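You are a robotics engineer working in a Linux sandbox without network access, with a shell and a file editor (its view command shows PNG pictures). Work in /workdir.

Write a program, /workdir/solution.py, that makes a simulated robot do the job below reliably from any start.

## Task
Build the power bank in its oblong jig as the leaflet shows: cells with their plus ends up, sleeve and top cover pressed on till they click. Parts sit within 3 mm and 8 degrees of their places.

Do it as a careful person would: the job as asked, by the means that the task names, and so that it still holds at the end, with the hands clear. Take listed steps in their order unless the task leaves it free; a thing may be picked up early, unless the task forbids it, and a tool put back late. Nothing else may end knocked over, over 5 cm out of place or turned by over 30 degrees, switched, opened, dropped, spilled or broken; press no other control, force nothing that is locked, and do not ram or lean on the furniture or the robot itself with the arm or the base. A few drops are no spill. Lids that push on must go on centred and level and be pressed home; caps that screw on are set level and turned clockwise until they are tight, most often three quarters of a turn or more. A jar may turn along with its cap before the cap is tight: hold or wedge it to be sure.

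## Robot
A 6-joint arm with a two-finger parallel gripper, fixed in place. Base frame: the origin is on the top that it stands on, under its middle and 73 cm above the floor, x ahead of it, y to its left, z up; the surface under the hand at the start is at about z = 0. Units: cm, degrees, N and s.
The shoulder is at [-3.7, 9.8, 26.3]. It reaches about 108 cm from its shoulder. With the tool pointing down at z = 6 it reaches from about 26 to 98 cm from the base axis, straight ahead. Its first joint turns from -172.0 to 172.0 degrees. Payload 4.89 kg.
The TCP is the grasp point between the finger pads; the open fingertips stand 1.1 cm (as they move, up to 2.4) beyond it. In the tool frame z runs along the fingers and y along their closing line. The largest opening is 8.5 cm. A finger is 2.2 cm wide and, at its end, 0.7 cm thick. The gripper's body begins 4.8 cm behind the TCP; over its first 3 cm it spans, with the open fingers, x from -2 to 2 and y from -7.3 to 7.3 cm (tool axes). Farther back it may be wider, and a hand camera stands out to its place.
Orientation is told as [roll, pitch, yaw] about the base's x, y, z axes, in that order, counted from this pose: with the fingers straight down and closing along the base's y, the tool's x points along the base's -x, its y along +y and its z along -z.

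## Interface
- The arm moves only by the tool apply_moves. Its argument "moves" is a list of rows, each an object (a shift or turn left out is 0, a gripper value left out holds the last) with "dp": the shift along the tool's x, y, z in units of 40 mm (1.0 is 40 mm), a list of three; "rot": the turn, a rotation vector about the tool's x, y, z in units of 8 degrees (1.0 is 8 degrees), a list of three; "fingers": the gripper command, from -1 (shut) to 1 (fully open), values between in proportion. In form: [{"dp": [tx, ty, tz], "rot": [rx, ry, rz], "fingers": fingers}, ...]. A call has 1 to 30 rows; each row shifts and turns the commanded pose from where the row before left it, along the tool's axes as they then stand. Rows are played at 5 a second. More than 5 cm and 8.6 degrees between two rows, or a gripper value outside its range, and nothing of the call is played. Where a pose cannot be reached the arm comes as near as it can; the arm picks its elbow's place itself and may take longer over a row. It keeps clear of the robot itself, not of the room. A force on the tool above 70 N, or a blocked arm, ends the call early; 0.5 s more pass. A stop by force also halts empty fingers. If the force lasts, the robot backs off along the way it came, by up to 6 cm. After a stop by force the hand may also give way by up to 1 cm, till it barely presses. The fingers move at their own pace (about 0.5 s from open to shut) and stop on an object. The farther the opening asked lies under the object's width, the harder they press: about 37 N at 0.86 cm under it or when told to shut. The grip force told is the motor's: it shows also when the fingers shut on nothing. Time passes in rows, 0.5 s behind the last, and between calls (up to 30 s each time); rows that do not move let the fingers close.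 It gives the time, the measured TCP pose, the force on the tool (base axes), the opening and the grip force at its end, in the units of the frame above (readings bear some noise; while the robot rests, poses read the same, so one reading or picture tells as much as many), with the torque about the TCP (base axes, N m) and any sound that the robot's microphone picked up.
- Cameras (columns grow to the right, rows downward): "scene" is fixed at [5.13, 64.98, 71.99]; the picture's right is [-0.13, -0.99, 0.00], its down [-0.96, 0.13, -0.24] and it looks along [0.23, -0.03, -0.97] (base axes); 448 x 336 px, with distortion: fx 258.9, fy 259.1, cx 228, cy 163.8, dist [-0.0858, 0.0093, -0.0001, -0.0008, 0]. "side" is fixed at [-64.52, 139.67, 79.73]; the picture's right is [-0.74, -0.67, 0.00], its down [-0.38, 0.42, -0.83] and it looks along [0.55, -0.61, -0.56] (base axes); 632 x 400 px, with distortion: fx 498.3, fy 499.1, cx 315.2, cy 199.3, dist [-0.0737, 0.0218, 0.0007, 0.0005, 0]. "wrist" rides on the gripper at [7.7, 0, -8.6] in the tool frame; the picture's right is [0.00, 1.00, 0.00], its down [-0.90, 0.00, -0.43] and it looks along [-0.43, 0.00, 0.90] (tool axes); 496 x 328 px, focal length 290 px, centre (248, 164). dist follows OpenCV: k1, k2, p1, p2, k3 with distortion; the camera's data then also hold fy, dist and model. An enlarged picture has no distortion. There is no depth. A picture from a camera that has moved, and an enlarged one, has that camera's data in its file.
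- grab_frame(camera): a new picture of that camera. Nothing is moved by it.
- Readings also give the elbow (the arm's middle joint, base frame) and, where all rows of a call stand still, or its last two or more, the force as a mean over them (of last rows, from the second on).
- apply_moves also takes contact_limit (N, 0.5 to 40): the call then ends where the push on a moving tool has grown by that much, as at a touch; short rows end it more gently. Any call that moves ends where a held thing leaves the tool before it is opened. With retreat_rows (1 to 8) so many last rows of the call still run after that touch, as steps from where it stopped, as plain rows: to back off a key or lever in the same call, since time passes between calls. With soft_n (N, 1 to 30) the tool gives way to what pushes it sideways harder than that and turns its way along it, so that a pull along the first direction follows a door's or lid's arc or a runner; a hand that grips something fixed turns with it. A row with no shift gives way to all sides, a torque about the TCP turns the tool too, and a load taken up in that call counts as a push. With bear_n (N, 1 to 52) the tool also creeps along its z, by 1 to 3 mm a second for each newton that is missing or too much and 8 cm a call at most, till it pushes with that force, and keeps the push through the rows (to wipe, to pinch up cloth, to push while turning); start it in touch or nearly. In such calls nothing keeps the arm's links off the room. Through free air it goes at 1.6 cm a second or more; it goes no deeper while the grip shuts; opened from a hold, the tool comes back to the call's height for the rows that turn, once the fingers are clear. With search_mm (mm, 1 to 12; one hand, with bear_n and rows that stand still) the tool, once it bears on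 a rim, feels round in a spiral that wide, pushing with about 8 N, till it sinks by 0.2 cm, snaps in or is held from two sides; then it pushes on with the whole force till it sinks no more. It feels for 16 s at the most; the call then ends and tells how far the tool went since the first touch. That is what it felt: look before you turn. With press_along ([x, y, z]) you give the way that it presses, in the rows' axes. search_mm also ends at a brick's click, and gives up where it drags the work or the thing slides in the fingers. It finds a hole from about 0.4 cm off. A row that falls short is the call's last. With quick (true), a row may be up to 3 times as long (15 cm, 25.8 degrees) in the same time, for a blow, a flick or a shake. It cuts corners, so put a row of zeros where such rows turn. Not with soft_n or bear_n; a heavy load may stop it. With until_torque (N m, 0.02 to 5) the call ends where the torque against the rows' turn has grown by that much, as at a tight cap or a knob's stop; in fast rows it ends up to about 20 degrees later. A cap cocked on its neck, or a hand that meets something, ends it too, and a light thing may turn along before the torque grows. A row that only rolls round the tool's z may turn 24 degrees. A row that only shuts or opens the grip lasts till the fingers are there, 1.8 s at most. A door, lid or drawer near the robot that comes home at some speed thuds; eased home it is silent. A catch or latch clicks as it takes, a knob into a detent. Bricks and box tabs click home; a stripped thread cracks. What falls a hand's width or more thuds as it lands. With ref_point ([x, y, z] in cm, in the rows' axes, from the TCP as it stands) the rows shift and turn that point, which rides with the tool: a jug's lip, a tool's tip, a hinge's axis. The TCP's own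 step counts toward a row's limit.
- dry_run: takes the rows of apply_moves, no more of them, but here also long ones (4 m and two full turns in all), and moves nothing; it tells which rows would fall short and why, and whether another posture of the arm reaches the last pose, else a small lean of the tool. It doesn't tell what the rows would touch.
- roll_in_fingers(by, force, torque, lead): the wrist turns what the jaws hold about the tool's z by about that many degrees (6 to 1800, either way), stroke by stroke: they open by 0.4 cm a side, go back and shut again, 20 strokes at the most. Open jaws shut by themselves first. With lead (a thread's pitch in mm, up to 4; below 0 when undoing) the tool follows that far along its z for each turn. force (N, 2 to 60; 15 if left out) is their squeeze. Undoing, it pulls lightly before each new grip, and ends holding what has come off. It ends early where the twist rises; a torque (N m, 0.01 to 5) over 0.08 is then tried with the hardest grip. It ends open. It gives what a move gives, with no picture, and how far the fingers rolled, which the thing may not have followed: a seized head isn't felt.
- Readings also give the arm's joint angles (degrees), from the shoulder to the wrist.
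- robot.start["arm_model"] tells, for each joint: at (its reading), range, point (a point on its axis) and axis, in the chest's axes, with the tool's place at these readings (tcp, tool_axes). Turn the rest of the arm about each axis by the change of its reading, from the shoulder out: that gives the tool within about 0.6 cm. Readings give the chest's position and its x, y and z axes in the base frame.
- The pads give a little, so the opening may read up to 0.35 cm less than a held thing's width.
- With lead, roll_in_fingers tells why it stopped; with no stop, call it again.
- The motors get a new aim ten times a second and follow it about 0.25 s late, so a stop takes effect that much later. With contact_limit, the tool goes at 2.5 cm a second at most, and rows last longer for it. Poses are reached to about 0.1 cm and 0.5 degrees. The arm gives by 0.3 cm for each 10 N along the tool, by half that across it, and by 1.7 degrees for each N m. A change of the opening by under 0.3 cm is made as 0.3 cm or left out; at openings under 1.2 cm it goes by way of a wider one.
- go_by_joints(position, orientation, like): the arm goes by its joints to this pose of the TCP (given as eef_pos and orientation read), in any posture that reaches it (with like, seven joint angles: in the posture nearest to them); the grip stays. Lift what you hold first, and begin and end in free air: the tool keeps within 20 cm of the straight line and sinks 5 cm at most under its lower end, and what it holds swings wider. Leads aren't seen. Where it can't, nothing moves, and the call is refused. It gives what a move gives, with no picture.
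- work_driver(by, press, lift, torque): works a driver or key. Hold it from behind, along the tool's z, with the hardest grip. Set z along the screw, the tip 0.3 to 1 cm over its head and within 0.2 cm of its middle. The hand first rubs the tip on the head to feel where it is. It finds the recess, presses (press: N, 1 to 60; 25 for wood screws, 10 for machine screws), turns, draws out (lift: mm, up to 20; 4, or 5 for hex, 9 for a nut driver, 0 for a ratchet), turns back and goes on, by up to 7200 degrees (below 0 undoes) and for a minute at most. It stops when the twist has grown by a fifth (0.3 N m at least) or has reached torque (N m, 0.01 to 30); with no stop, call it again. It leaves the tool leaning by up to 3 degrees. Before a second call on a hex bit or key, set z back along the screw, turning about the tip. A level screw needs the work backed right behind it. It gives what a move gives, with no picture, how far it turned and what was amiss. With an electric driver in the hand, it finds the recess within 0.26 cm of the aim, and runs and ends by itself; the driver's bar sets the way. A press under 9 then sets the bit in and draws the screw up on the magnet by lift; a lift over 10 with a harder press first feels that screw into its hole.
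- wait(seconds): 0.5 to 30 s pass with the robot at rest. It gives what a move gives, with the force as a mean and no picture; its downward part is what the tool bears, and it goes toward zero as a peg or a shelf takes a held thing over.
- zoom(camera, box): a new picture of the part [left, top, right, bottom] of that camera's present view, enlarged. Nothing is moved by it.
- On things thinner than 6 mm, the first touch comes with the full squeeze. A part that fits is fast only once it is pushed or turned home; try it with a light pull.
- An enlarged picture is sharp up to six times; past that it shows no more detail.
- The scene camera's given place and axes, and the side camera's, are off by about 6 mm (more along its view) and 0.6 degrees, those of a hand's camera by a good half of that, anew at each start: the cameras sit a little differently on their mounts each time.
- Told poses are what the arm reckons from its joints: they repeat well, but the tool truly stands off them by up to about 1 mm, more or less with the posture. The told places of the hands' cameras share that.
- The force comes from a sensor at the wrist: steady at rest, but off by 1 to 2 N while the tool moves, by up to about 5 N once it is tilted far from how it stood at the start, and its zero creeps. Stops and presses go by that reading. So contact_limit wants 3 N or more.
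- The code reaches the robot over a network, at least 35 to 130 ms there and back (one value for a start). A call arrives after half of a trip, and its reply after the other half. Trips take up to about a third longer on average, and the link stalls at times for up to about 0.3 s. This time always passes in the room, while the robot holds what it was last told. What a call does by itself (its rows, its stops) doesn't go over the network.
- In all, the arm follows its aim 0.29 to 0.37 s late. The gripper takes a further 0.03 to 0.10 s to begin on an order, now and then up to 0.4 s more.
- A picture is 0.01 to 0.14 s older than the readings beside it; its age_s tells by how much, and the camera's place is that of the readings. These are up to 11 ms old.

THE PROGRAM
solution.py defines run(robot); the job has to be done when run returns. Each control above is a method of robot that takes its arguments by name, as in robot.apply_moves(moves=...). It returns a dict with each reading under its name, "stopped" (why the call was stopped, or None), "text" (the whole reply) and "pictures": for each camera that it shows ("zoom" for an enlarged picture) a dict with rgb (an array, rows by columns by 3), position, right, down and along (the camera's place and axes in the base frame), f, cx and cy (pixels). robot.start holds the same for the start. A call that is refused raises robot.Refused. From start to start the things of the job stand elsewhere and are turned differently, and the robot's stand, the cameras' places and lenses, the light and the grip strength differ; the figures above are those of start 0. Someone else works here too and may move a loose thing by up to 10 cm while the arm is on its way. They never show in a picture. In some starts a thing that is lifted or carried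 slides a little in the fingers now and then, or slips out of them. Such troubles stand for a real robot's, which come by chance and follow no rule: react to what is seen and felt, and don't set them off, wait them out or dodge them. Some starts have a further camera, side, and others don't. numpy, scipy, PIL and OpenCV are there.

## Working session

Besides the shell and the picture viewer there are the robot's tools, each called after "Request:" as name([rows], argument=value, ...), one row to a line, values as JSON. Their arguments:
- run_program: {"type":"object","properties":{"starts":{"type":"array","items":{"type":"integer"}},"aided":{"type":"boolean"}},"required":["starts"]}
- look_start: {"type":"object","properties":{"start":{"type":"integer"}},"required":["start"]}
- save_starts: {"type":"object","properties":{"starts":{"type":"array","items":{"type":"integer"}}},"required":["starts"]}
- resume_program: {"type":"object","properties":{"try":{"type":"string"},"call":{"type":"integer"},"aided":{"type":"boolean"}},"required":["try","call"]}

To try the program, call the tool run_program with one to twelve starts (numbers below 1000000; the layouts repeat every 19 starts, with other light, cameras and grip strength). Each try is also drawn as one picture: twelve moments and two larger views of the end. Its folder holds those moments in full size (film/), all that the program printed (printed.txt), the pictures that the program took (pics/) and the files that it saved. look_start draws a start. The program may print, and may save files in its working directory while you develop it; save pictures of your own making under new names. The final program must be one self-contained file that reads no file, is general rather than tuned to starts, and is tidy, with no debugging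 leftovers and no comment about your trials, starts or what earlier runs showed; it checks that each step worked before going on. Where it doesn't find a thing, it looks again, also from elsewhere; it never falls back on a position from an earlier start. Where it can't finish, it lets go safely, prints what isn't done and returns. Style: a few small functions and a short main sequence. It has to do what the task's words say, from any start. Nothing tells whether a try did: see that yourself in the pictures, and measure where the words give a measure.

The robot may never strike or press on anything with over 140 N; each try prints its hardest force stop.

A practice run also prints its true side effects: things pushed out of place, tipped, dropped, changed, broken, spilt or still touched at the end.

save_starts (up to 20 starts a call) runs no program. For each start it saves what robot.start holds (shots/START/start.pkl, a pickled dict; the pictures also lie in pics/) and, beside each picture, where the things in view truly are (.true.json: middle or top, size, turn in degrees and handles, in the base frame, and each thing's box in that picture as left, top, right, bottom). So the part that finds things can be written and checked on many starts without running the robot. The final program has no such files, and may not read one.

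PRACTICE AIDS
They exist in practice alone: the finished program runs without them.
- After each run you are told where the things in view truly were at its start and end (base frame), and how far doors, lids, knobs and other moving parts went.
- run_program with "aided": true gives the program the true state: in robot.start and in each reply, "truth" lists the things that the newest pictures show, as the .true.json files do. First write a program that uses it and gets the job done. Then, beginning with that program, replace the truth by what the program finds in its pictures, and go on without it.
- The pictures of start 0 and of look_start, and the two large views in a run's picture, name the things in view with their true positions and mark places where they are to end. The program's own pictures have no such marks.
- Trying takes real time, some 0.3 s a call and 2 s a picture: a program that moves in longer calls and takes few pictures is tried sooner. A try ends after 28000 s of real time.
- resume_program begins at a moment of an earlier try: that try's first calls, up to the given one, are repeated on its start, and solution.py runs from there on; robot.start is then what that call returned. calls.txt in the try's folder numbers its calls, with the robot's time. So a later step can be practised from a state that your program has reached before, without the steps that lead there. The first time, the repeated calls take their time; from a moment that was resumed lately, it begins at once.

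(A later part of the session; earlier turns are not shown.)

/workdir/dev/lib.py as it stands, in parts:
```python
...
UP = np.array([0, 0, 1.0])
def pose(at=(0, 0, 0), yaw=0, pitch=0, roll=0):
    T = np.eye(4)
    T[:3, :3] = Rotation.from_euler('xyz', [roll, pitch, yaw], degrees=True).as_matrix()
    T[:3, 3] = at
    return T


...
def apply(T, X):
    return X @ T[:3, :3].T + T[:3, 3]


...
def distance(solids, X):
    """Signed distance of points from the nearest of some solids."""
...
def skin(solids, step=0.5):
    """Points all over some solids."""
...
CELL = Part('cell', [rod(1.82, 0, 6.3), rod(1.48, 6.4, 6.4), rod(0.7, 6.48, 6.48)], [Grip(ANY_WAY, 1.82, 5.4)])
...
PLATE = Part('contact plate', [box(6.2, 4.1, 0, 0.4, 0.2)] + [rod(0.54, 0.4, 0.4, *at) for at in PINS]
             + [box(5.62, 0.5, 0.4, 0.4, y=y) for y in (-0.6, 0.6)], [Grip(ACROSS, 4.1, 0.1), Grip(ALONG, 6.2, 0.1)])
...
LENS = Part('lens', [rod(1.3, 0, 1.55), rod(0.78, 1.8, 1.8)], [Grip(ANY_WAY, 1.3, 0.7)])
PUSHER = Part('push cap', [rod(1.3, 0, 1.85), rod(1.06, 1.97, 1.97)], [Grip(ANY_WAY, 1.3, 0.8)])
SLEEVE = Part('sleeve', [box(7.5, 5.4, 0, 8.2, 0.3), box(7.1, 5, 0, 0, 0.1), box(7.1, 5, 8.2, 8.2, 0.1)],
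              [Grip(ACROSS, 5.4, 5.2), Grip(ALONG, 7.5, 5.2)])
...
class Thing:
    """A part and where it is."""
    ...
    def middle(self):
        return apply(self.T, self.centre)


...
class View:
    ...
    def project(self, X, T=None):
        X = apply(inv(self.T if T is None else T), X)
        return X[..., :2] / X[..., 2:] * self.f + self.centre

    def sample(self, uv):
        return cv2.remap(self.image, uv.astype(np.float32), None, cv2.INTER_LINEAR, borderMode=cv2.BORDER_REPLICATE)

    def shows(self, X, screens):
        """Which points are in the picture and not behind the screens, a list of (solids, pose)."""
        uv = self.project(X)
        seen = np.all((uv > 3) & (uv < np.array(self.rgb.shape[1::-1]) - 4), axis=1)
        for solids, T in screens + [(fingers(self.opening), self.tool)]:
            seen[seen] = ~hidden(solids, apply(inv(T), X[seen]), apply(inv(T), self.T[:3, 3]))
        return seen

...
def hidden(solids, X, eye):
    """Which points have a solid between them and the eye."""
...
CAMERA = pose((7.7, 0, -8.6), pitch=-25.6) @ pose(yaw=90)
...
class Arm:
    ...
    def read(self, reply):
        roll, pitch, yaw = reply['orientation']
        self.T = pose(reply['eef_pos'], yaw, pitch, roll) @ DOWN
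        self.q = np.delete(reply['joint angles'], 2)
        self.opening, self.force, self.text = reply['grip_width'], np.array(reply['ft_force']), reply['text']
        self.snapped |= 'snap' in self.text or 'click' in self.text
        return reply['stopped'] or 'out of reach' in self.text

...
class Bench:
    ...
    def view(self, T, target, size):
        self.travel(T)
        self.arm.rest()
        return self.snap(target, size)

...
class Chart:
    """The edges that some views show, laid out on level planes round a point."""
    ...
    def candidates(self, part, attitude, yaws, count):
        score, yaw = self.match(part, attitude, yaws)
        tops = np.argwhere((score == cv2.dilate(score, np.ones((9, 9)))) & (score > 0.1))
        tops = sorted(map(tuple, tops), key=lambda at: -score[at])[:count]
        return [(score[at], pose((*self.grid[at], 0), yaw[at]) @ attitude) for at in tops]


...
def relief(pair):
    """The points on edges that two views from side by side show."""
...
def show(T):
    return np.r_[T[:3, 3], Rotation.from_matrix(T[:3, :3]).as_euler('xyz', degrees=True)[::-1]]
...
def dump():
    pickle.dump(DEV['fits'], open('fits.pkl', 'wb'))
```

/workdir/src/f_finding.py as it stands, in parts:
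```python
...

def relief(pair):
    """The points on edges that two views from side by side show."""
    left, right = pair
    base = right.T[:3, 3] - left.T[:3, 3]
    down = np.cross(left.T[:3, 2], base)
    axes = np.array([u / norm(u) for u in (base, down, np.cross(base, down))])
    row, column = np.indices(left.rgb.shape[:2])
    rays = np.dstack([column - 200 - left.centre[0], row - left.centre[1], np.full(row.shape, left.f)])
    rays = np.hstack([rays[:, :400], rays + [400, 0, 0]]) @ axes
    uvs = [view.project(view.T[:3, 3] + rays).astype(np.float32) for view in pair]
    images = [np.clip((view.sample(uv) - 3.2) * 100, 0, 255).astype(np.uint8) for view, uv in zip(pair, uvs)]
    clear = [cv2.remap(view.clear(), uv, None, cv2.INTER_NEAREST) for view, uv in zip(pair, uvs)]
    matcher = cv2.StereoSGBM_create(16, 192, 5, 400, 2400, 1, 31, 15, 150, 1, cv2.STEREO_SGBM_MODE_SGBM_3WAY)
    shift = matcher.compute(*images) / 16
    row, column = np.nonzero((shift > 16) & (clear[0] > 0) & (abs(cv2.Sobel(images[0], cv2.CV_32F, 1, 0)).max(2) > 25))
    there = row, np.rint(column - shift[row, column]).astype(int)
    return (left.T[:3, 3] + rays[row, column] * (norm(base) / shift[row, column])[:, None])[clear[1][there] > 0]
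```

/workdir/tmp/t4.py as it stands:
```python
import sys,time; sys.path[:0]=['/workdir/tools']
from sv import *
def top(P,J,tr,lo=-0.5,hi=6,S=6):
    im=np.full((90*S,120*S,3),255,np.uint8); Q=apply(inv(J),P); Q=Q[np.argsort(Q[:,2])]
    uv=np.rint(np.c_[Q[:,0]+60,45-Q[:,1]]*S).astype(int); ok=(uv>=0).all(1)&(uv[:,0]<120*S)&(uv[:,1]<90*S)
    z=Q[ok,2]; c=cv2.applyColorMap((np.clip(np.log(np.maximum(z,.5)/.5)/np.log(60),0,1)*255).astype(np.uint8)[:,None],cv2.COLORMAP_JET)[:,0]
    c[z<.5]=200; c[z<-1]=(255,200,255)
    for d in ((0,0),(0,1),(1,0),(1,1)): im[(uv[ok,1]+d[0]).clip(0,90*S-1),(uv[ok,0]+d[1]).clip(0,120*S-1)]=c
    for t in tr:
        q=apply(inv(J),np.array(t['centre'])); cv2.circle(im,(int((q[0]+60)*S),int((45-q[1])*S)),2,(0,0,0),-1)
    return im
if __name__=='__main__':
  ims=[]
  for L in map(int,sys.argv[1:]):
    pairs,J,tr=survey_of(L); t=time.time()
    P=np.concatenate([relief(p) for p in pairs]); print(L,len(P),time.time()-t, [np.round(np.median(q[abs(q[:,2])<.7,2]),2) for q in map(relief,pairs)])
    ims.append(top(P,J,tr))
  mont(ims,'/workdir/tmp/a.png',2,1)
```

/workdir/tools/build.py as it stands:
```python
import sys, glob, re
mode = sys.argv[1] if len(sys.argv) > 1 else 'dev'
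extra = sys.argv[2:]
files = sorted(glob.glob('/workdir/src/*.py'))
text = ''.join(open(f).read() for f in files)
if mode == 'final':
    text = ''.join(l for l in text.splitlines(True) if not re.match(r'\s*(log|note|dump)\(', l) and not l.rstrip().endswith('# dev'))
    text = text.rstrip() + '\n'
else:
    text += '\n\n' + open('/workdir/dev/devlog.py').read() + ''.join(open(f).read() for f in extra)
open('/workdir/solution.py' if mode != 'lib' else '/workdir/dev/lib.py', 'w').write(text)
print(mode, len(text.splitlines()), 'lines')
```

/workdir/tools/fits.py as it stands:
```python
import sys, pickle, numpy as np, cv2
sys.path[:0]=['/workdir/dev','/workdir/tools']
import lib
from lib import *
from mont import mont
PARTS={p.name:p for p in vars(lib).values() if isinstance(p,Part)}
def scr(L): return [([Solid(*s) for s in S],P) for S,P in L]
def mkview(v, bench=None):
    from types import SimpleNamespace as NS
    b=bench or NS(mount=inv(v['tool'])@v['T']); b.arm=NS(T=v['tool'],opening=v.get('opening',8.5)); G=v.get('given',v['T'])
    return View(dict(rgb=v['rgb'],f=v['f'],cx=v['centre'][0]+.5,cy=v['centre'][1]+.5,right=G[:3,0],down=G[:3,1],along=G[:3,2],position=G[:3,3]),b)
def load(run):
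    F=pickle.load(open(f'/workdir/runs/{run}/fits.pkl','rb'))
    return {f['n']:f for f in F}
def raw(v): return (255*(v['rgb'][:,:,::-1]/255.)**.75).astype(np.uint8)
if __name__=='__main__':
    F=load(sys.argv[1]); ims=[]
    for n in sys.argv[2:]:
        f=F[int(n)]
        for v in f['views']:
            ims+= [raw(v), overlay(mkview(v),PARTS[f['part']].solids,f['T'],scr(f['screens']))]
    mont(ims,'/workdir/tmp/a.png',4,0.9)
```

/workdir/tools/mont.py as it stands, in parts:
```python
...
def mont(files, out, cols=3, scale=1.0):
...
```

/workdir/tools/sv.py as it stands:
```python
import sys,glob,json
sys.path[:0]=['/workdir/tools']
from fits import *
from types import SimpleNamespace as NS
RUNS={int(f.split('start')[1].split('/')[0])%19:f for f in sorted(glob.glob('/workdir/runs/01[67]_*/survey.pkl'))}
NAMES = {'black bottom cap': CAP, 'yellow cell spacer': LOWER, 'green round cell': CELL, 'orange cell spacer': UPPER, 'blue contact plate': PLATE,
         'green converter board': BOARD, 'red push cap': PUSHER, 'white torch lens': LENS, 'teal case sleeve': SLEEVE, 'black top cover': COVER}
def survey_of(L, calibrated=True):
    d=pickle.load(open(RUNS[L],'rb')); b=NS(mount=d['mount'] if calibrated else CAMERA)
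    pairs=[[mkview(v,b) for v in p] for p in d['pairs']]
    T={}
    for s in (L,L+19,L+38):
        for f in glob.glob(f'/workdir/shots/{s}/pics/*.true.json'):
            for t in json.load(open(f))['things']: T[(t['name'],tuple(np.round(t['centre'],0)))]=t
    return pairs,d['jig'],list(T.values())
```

View /workdir/tmp/a.png

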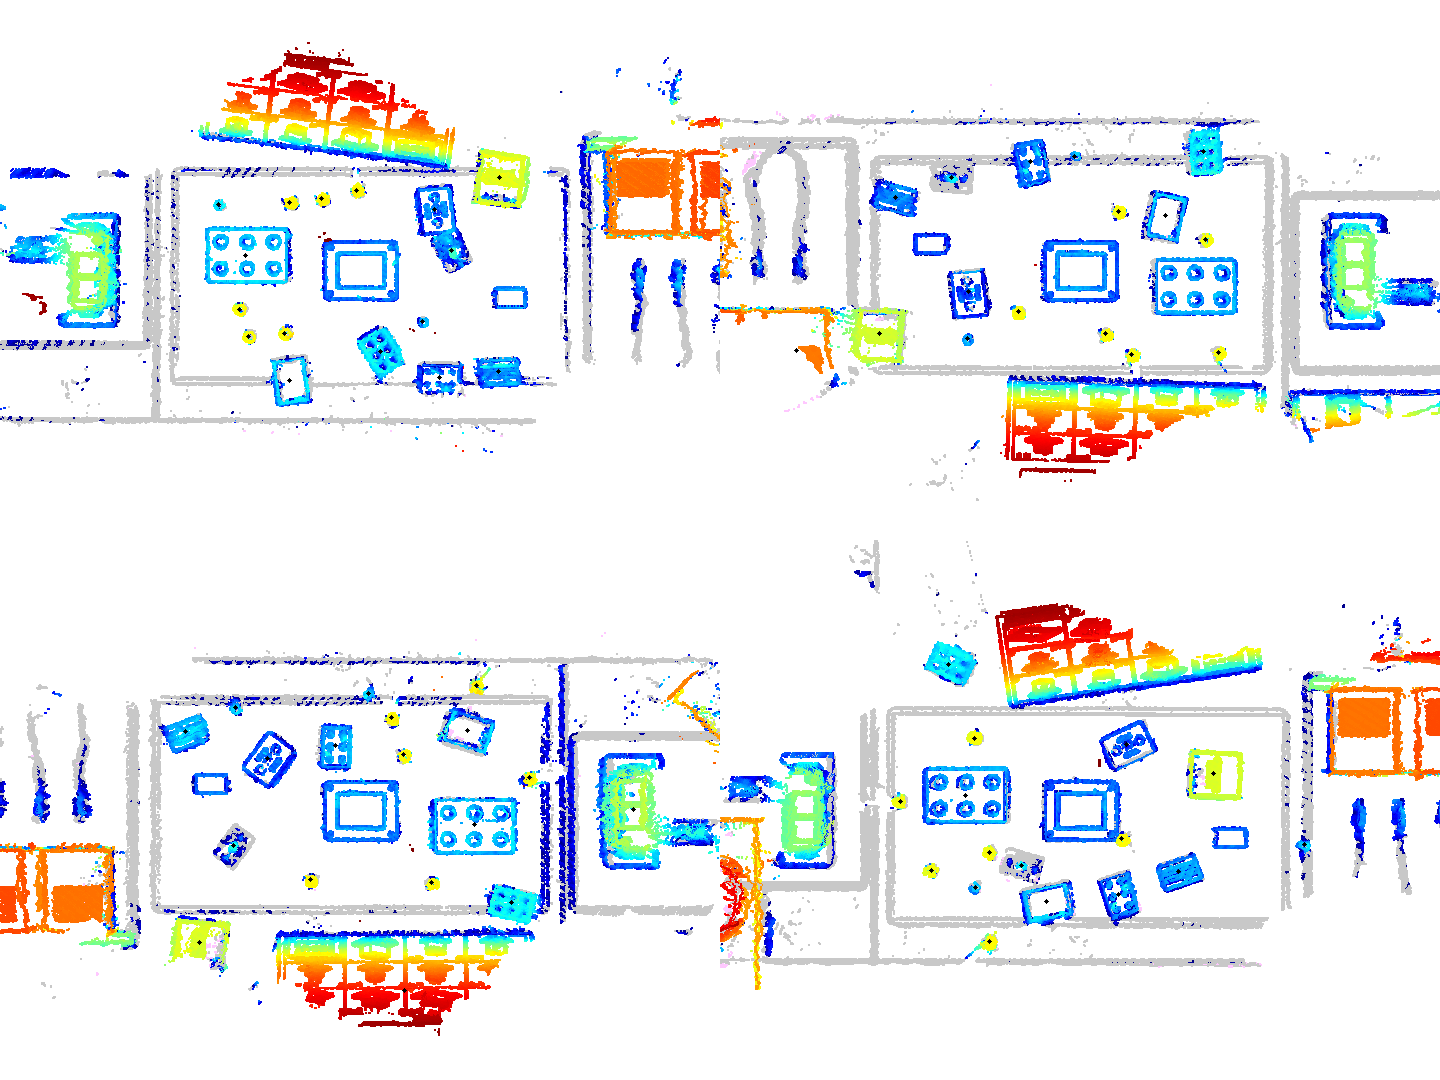

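```bash
cd /workdir && cat > tmp/t5.py <<'E'
import sys,time; sys.path[:0]=['/workdir/tools']
from sv import *
cv2.setNumThreads(1)
def colour(views, part, T):
    P=skin(part.solids,0.25); eye=apply(inv(T),T[:3,3]+1000*UP)
    P=P[distance(part.solids,P+0.05*T[2,:3])>0.03]; P=P[~hidden(part.solids,P,eye)]
    Q=apply(T,P); c=Q[:,:2].mean(0); Q[:,:2]=c+(Q[:,:2]-c)*0.85
    out=[]
    for v,clear in views:
        uv=v.project(Q)[None].astype(np.float32); ok=cv2.remap(clear,uv,None,cv2.INTER_NEAREST)[0]>0
        if ok.mean()>.9: out.append(np.median(v.sample(uv)[0][ok],0))
    return np.median(out,0) if out else np.zeros(3)
out=[]
for L in map(int,sys.argv[1:]):
    pairs,J,tr=survey_of(L); t=time.time(); views=sum(pairs,[])
    ch=Chart(views,J[:3,3],52,0.2)
    for name,part in NAMES.items():
        att=pose((0,4.1,2.7),roll=90) if part is SLEEVE else pose((0,0,1)) if part is PLATE else np.eye(4)
        yaws=[0] if part in (CELL,LENS,PUSHER) else range(0,180,5)
        C=ch.candidates(part,att,yaws,25)
        for s,T in C:
            m=Thing(part,T).middle(); d=[(norm(m[:2]-t['centre'][:2]),t['name']) for t in tr]
            out.append(dict(L=L,part=part.name,s=s,T=T,true=any(a<1 and n==name for a,n in d),near=min(d),col=colour(ch.views,part,T)))
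    print(L,time.time()-t,flush=True)
pickle.dump(out,open(f'/workdir/tmp/cands{sys.argv[1]}.pkl','wb'))
E
(python3 tmp/t5.py 0 1 2 3 4 5 6 7 8 9 > /dev/null &  python3 tmp/t5.py 10 11 12 13 14 15 16 17 18 | tail -1; wait); cat > tmp/t6.py <<'E'
import pickle,numpy as np
C=pickle.load(open('/workdir/tmp/cands0.pkl','rb'))+pickle.load(open('/workdir/tmp/cands10.pkl','rb'))
f=lambda c:np.array([c[0]-c[1],c[2]-c[1],c.mean()])
for p in dict.fromkeys(c['part'] for c in C):
    T=[c for c in C if c['part']==p and c['true']]; F=[c for c in C if c['part']==p and not c['true']]
    col=np.array([f(c['col']) for c in T])
    print(p,len(T),'missing',sorted(set(range(19))-{c['L'] for c in T}),'s',np.round(np.percentile([c['s'] for c in T],[0,10,50,100]),2),'false',np.round(np.percentile([max(c['s'] for c in F if c['L']==L) for L in range(19)],[50,90,100]),2),'col',np.round(np.median(col,0),2),np.round(col.min(0),2),np.round(col.max(0),2))
E
python3 tmp/t6.py
```

```text
18 15.619949579238892
bottom cap 19 missing [] s [0.65 0.68 0.71 0.74] false [0.62 0.65 0.67] col [ 0.02 -0.02  4.38] [-0.03 -0.06  4.19] [0.08 0.07 4.68]
yellow spacer 19 missing [] s [0.6  0.62 0.66 0.7 ] false [0.43 0.46 0.48] col [ 0.22 -1.02  4.51] [ 0.15 -1.25  4.19] [ 0.34 -0.8   4.89]
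cell 114 missing [] s [0.53 0.6  0.68 0.77] false [0.32 0.34 0.34] col [-0.04 -0.08  5.39] [-0.18 -0.2   5.12] [0.05 0.01 5.6 ]
orange spacer 19 missing [] s [0.44 0.52 0.57 0.63] false [0.3  0.32 0.37] col [ 0.54 -0.54  4.95] [ 0.2  -0.67  4.76] [ 0.62 -0.39  5.35]
contact plate 19 missing [] s [0.62 0.63 0.68 0.72] false [0.45 0.47 0.49] col [-0.17  0.34  4.84] [-0.25  0.3   4.58] [-0.06  0.43  5.13]
board 19 missing [] s [0.32 0.42 0.57 0.64] false [0.26 0.28 0.34] col [-0.17 -0.2   4.64] [-0.31 -0.28  4.27] [ 0.03 -0.11  4.93]
push cap 19 missing [] s [0.6  0.61 0.63 0.66] false [0.55 0.61 0.64] col [ 0.74 -0.08  4.84] [ 0.48 -0.17  4.52] [ 0.95 -0.    5.03]
lens 19 missing [] s [0.4  0.51 0.57 0.64] false [0.62 0.65 0.66] col [ 0.01 -0.03  5.46] [-0.04 -0.1   5.28] [0.07 0.02 5.53]
sleeve 19 missing [] s [0.79 0.81 0.83 0.88] false [0.64 0.68 0.7 ] col [-0.88  0.03  4.79] [-0.94 -0.01  4.25] [-0.75  0.11  5.1 ]
top cover 19 missing [] s [0.42 0.5  0.6  0.73] false [0.55 0.57 0.57] col [ 0.02 -0.03  4.5 ] [-0.04 -0.07  4.26] [0.08 0.06 4.8 ]
```

```bash
cd /workdir && cat > tmp/t7.py <<'E'
import sys,time; sys.path[:0]=['/workdir/tools']
from sv import *
ims=[]
for L in range(19):
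    pairs,J,tr=survey_of(L); r=[]
    for k,p in enumerate(pairs):
        P=relief(p); Q=apply(inv(J),P); bad=(abs(Q[:,0])<30)&(abs(Q[:,1])<14)&(Q[:,2]>8)
        if bad.sum():
            uv=p[0].project(P[bad]); r.append((k,int(bad.sum()),np.median(uv,0).astype(int).tolist(),round(np.median(Q[bad,2]))))
    print(L,r)
E
python3 tmp/t7.py
```

```text
0 [(1, 98, [577, 407], 29)]
1 [(1, 115, [581, 433], 33)]
2 [(0, 4, [161, 184], 23), (3, 1, [551, 393], 22)]
3 [(0, 1, [252, 473], 29), (3, 22, [550, 412], 33)]
4 [(2, 133, [556, 425], 31), (3, 15, [592, 466], 36)]
5 [(3, 17, [593, 461], 36)]
6 [(1, 2, [161, 1], 14)]
7 [(1, 2, [458, 11], 24)]
8 [(2, 74, [560, 426], 31), (3, 8, [592, 468], 36)]
9 [(0, 29, [265, 591], 39)]
10 []
11 [(2, 104, [559, 399], 28)]
12 [(2, 103, [623, 390], 33)]
13 [(0, 106, [585, 193], 28)]
14 []
15 []
16 [(1, 77, [554, 405], 23), (2, 178, [576, 410], 33)]
17 [(0, 5, [911, 291], 32), (3, 116, [564, 425], 35)]
18 []
```

```bash
cd /workdir && python3 - <<'E'
p='src/f_finding.py'; s=open(p).read()
s=s[:s.index('def relief')]
s+='''def relief(pair):
    """The points on edges that two views from side by side both show."""
    left, right = pair
    base = right.T[:3, 3] - left.T[:3, 3]
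    down = np.cross(left.T[:3, 2], base)
    axes = np.array([u / norm(u) for u in (base, down, np.cross(base, down))])
    row, column = np.mgrid[:left.rgb.shape[0], -200:left.rgb.shape[1]]
    rays = np.dstack([column - left.centre[0], row - left.centre[1], np.full(row.shape, left.f)]) @ axes
    uvs = [view.project(view.T[:3, 3] + rays).astype(np.float32) for view in pair]
    images = [np.clip((view.sample(uv) - 3.2) * 100, 0, 255).astype(np.uint8) for view, uv in zip(pair, uvs)]
    matcher = cv2.StereoSGBM_create(16, 192, 5, 400, 2400, 1, 31, 15, 150, 1, cv2.STEREO_SGBM_MODE_SGBM_3WAY)
    shift = matcher.compute(*images) / 16
    there = np.dstack([column + 200 - shift, row]).astype(np.float32)
    uvs[1] = cv2.remap(uvs[1], there, None, cv2.INTER_LINEAR)
    clear = [cv2.remap(view.clear(), uv, None, cv2.INTER_NEAREST) > 0 for view, uv in zip(pair, uvs)]
    a, b = (cv2.Sobel(view.sample(uv), -1, 1, 0) for view, uv in zip(pair, uvs))
    alike = cv2.blur((2 * a * b).sum(2), (9, 9)) > 0.8 * cv2.blur((a * a + b * b).sum(2), (9, 9))
    sure = (shift > 16) & clear[0] & clear[1] & alike & (abs(a).max(2) > 0.25)
    X = left.T[:3, 3] + rays[sure] * (norm(base) / shift[sure])[:, None]
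    return X - np.median(np.r_[0, X[abs(X[:, 2]) < 0.7, 2]]) * UP


'''
open(p,'w').write(s)
E
python3 tools/build.py lib; python3 tmp/t7.py | grep -v '\[\]'; python3 tmp/t4.py 0 7 3 12 >/dev/null
```

```text
lib 815 lines
0 [(1, 1, [577, 406], 29)]
4 [(2, 55, [551, 422], 31)]
8 [(2, 24, [642, 416], 35)]
11 [(2, 20, [556, 393], 28)]
12 [(2, 79, [622, 384], 32)]
13 [(0, 13, [586, 189], 27)]
16 [(1, 46, [552, 402], 23), (2, 45, [590, 448], 34)]
```

View /workdir/tmp/a.png

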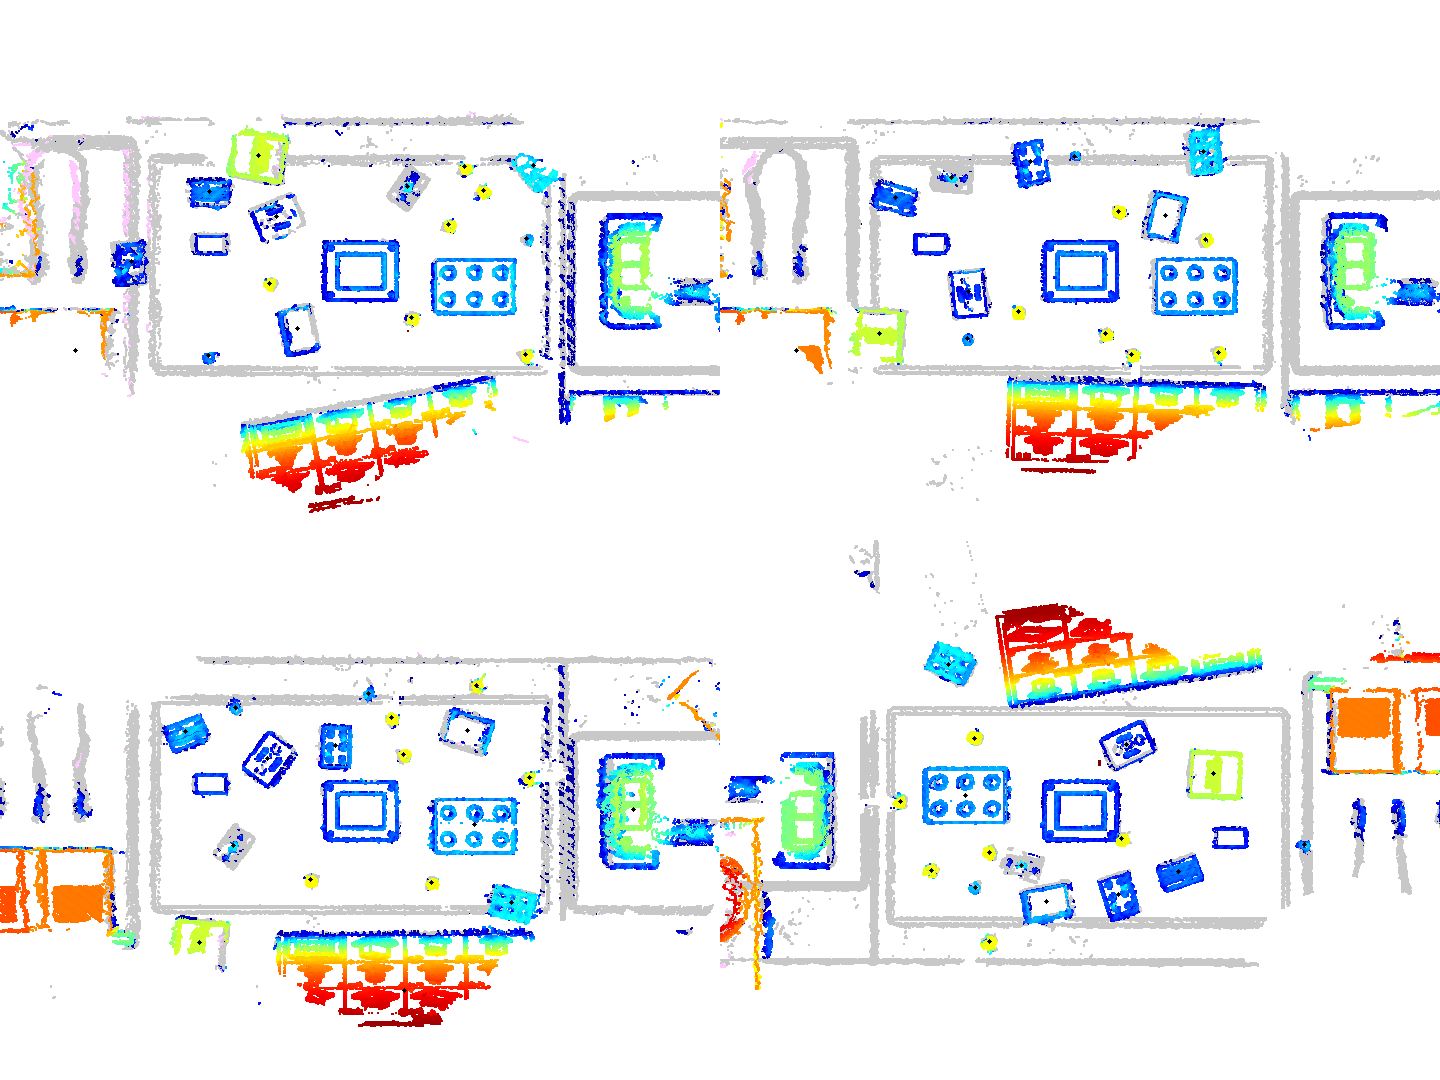

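```bash
cd /workdir && cat > tmp/t8.py <<'E'
import sys,time; sys.path[:0]=['/workdir/tools']
from sv import *
for L in (0,3,5,7,12,14,16):
    pairs,J,tr=survey_of(L); r=[]
    for mode in (0,1):
        if mode:
            vs=sum(pairs,[]); Rs=[Rotation.from_matrix(v.given[:3,:3]@CAMERA[:3,:3].T) for v in vs]
            off=Rotation.concatenate([R.inv()*Rotation.from_matrix(v.tool[:3,:3]) for R,v in zip(Rs,vs)]).mean()
            for R,v in zip(Rs,vs): v.tool=v.tool.copy(); v.tool[:3,:3]=(R*off).as_matrix()
        P=np.concatenate([relief(p) for p in pairs]); Q=apply(inv(J),P); m=(abs(Q[:,0])>31)&(abs(Q[:,0])<36)&(abs(Q[:,1])<16)&(Q[:,2]<1.5)
        r.append((np.round(np.percentile(Q[m,2],[5,50,95,99]),2).tolist()))
    print(L,r)
E
python3 tmp/t8.py
```

```text
0 [[-0.63, 0.22, 0.64, 0.78], [-0.53, 0.08, 0.5, 0.67]]
3 [[-0.46, 0.25, 0.65, 1.33], [-0.58, 0.04, 0.36, 1.32]]
5 [[-0.84, 0.0, 0.72, 1.32], [-0.25, 0.04, 0.89, 1.37]]
7 [[-0.51, -0.12, 1.11, 1.32], [-0.38, -0.01, 1.16, 1.36]]
12 [[-0.48, -0.24, 0.04, 0.16], [-0.31, -0.11, 0.08, 0.17]]
14 [[-0.24, 0.05, 0.29, 1.36], [-0.29, 0.04, 0.38, 1.32]]
16 [[-0.14, 0.08, 0.32, 0.82], [-0.22, -0.01, 0.25, 0.8]]
```

```bash
cd /workdir && cat > tmp/t9.py <<'E'
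import sys,time; sys.path[:0]=['/workdir/tools']
from sv import *
ims=[]
for L in (0,2,4,5,7,9,12,17):
    pairs,J,tr=survey_of(L); t=[t for t in tr if 'sleeve' in t['name']][0]
    T=pose(t['centre'], t['yaw'], roll=90) @ pose((0, 0, -4.1))
    z,x=np.mgrid[8.6:-.4:-.04,-4.2:4.2:.04]; X=apply(T,np.dstack([x,np.full(x.shape,2.7),z]))
    v=min([v for v in sum(pairs,[]) if v.shows(T[None,:3,3],[])[0]],key=lambda v:norm(v.project(T[:3,3])-(496,200)))
    ims.append(cv2.remap(v.rgb,v.project(X).astype(np.float32),None,cv2.INTER_CUBIC)[:,:,::-1].astype(np.uint8))
mont(ims,'/workdir/tmp/a.png',8,1)
E
python3 tmp/t9.py
```

```text
(no output)
```

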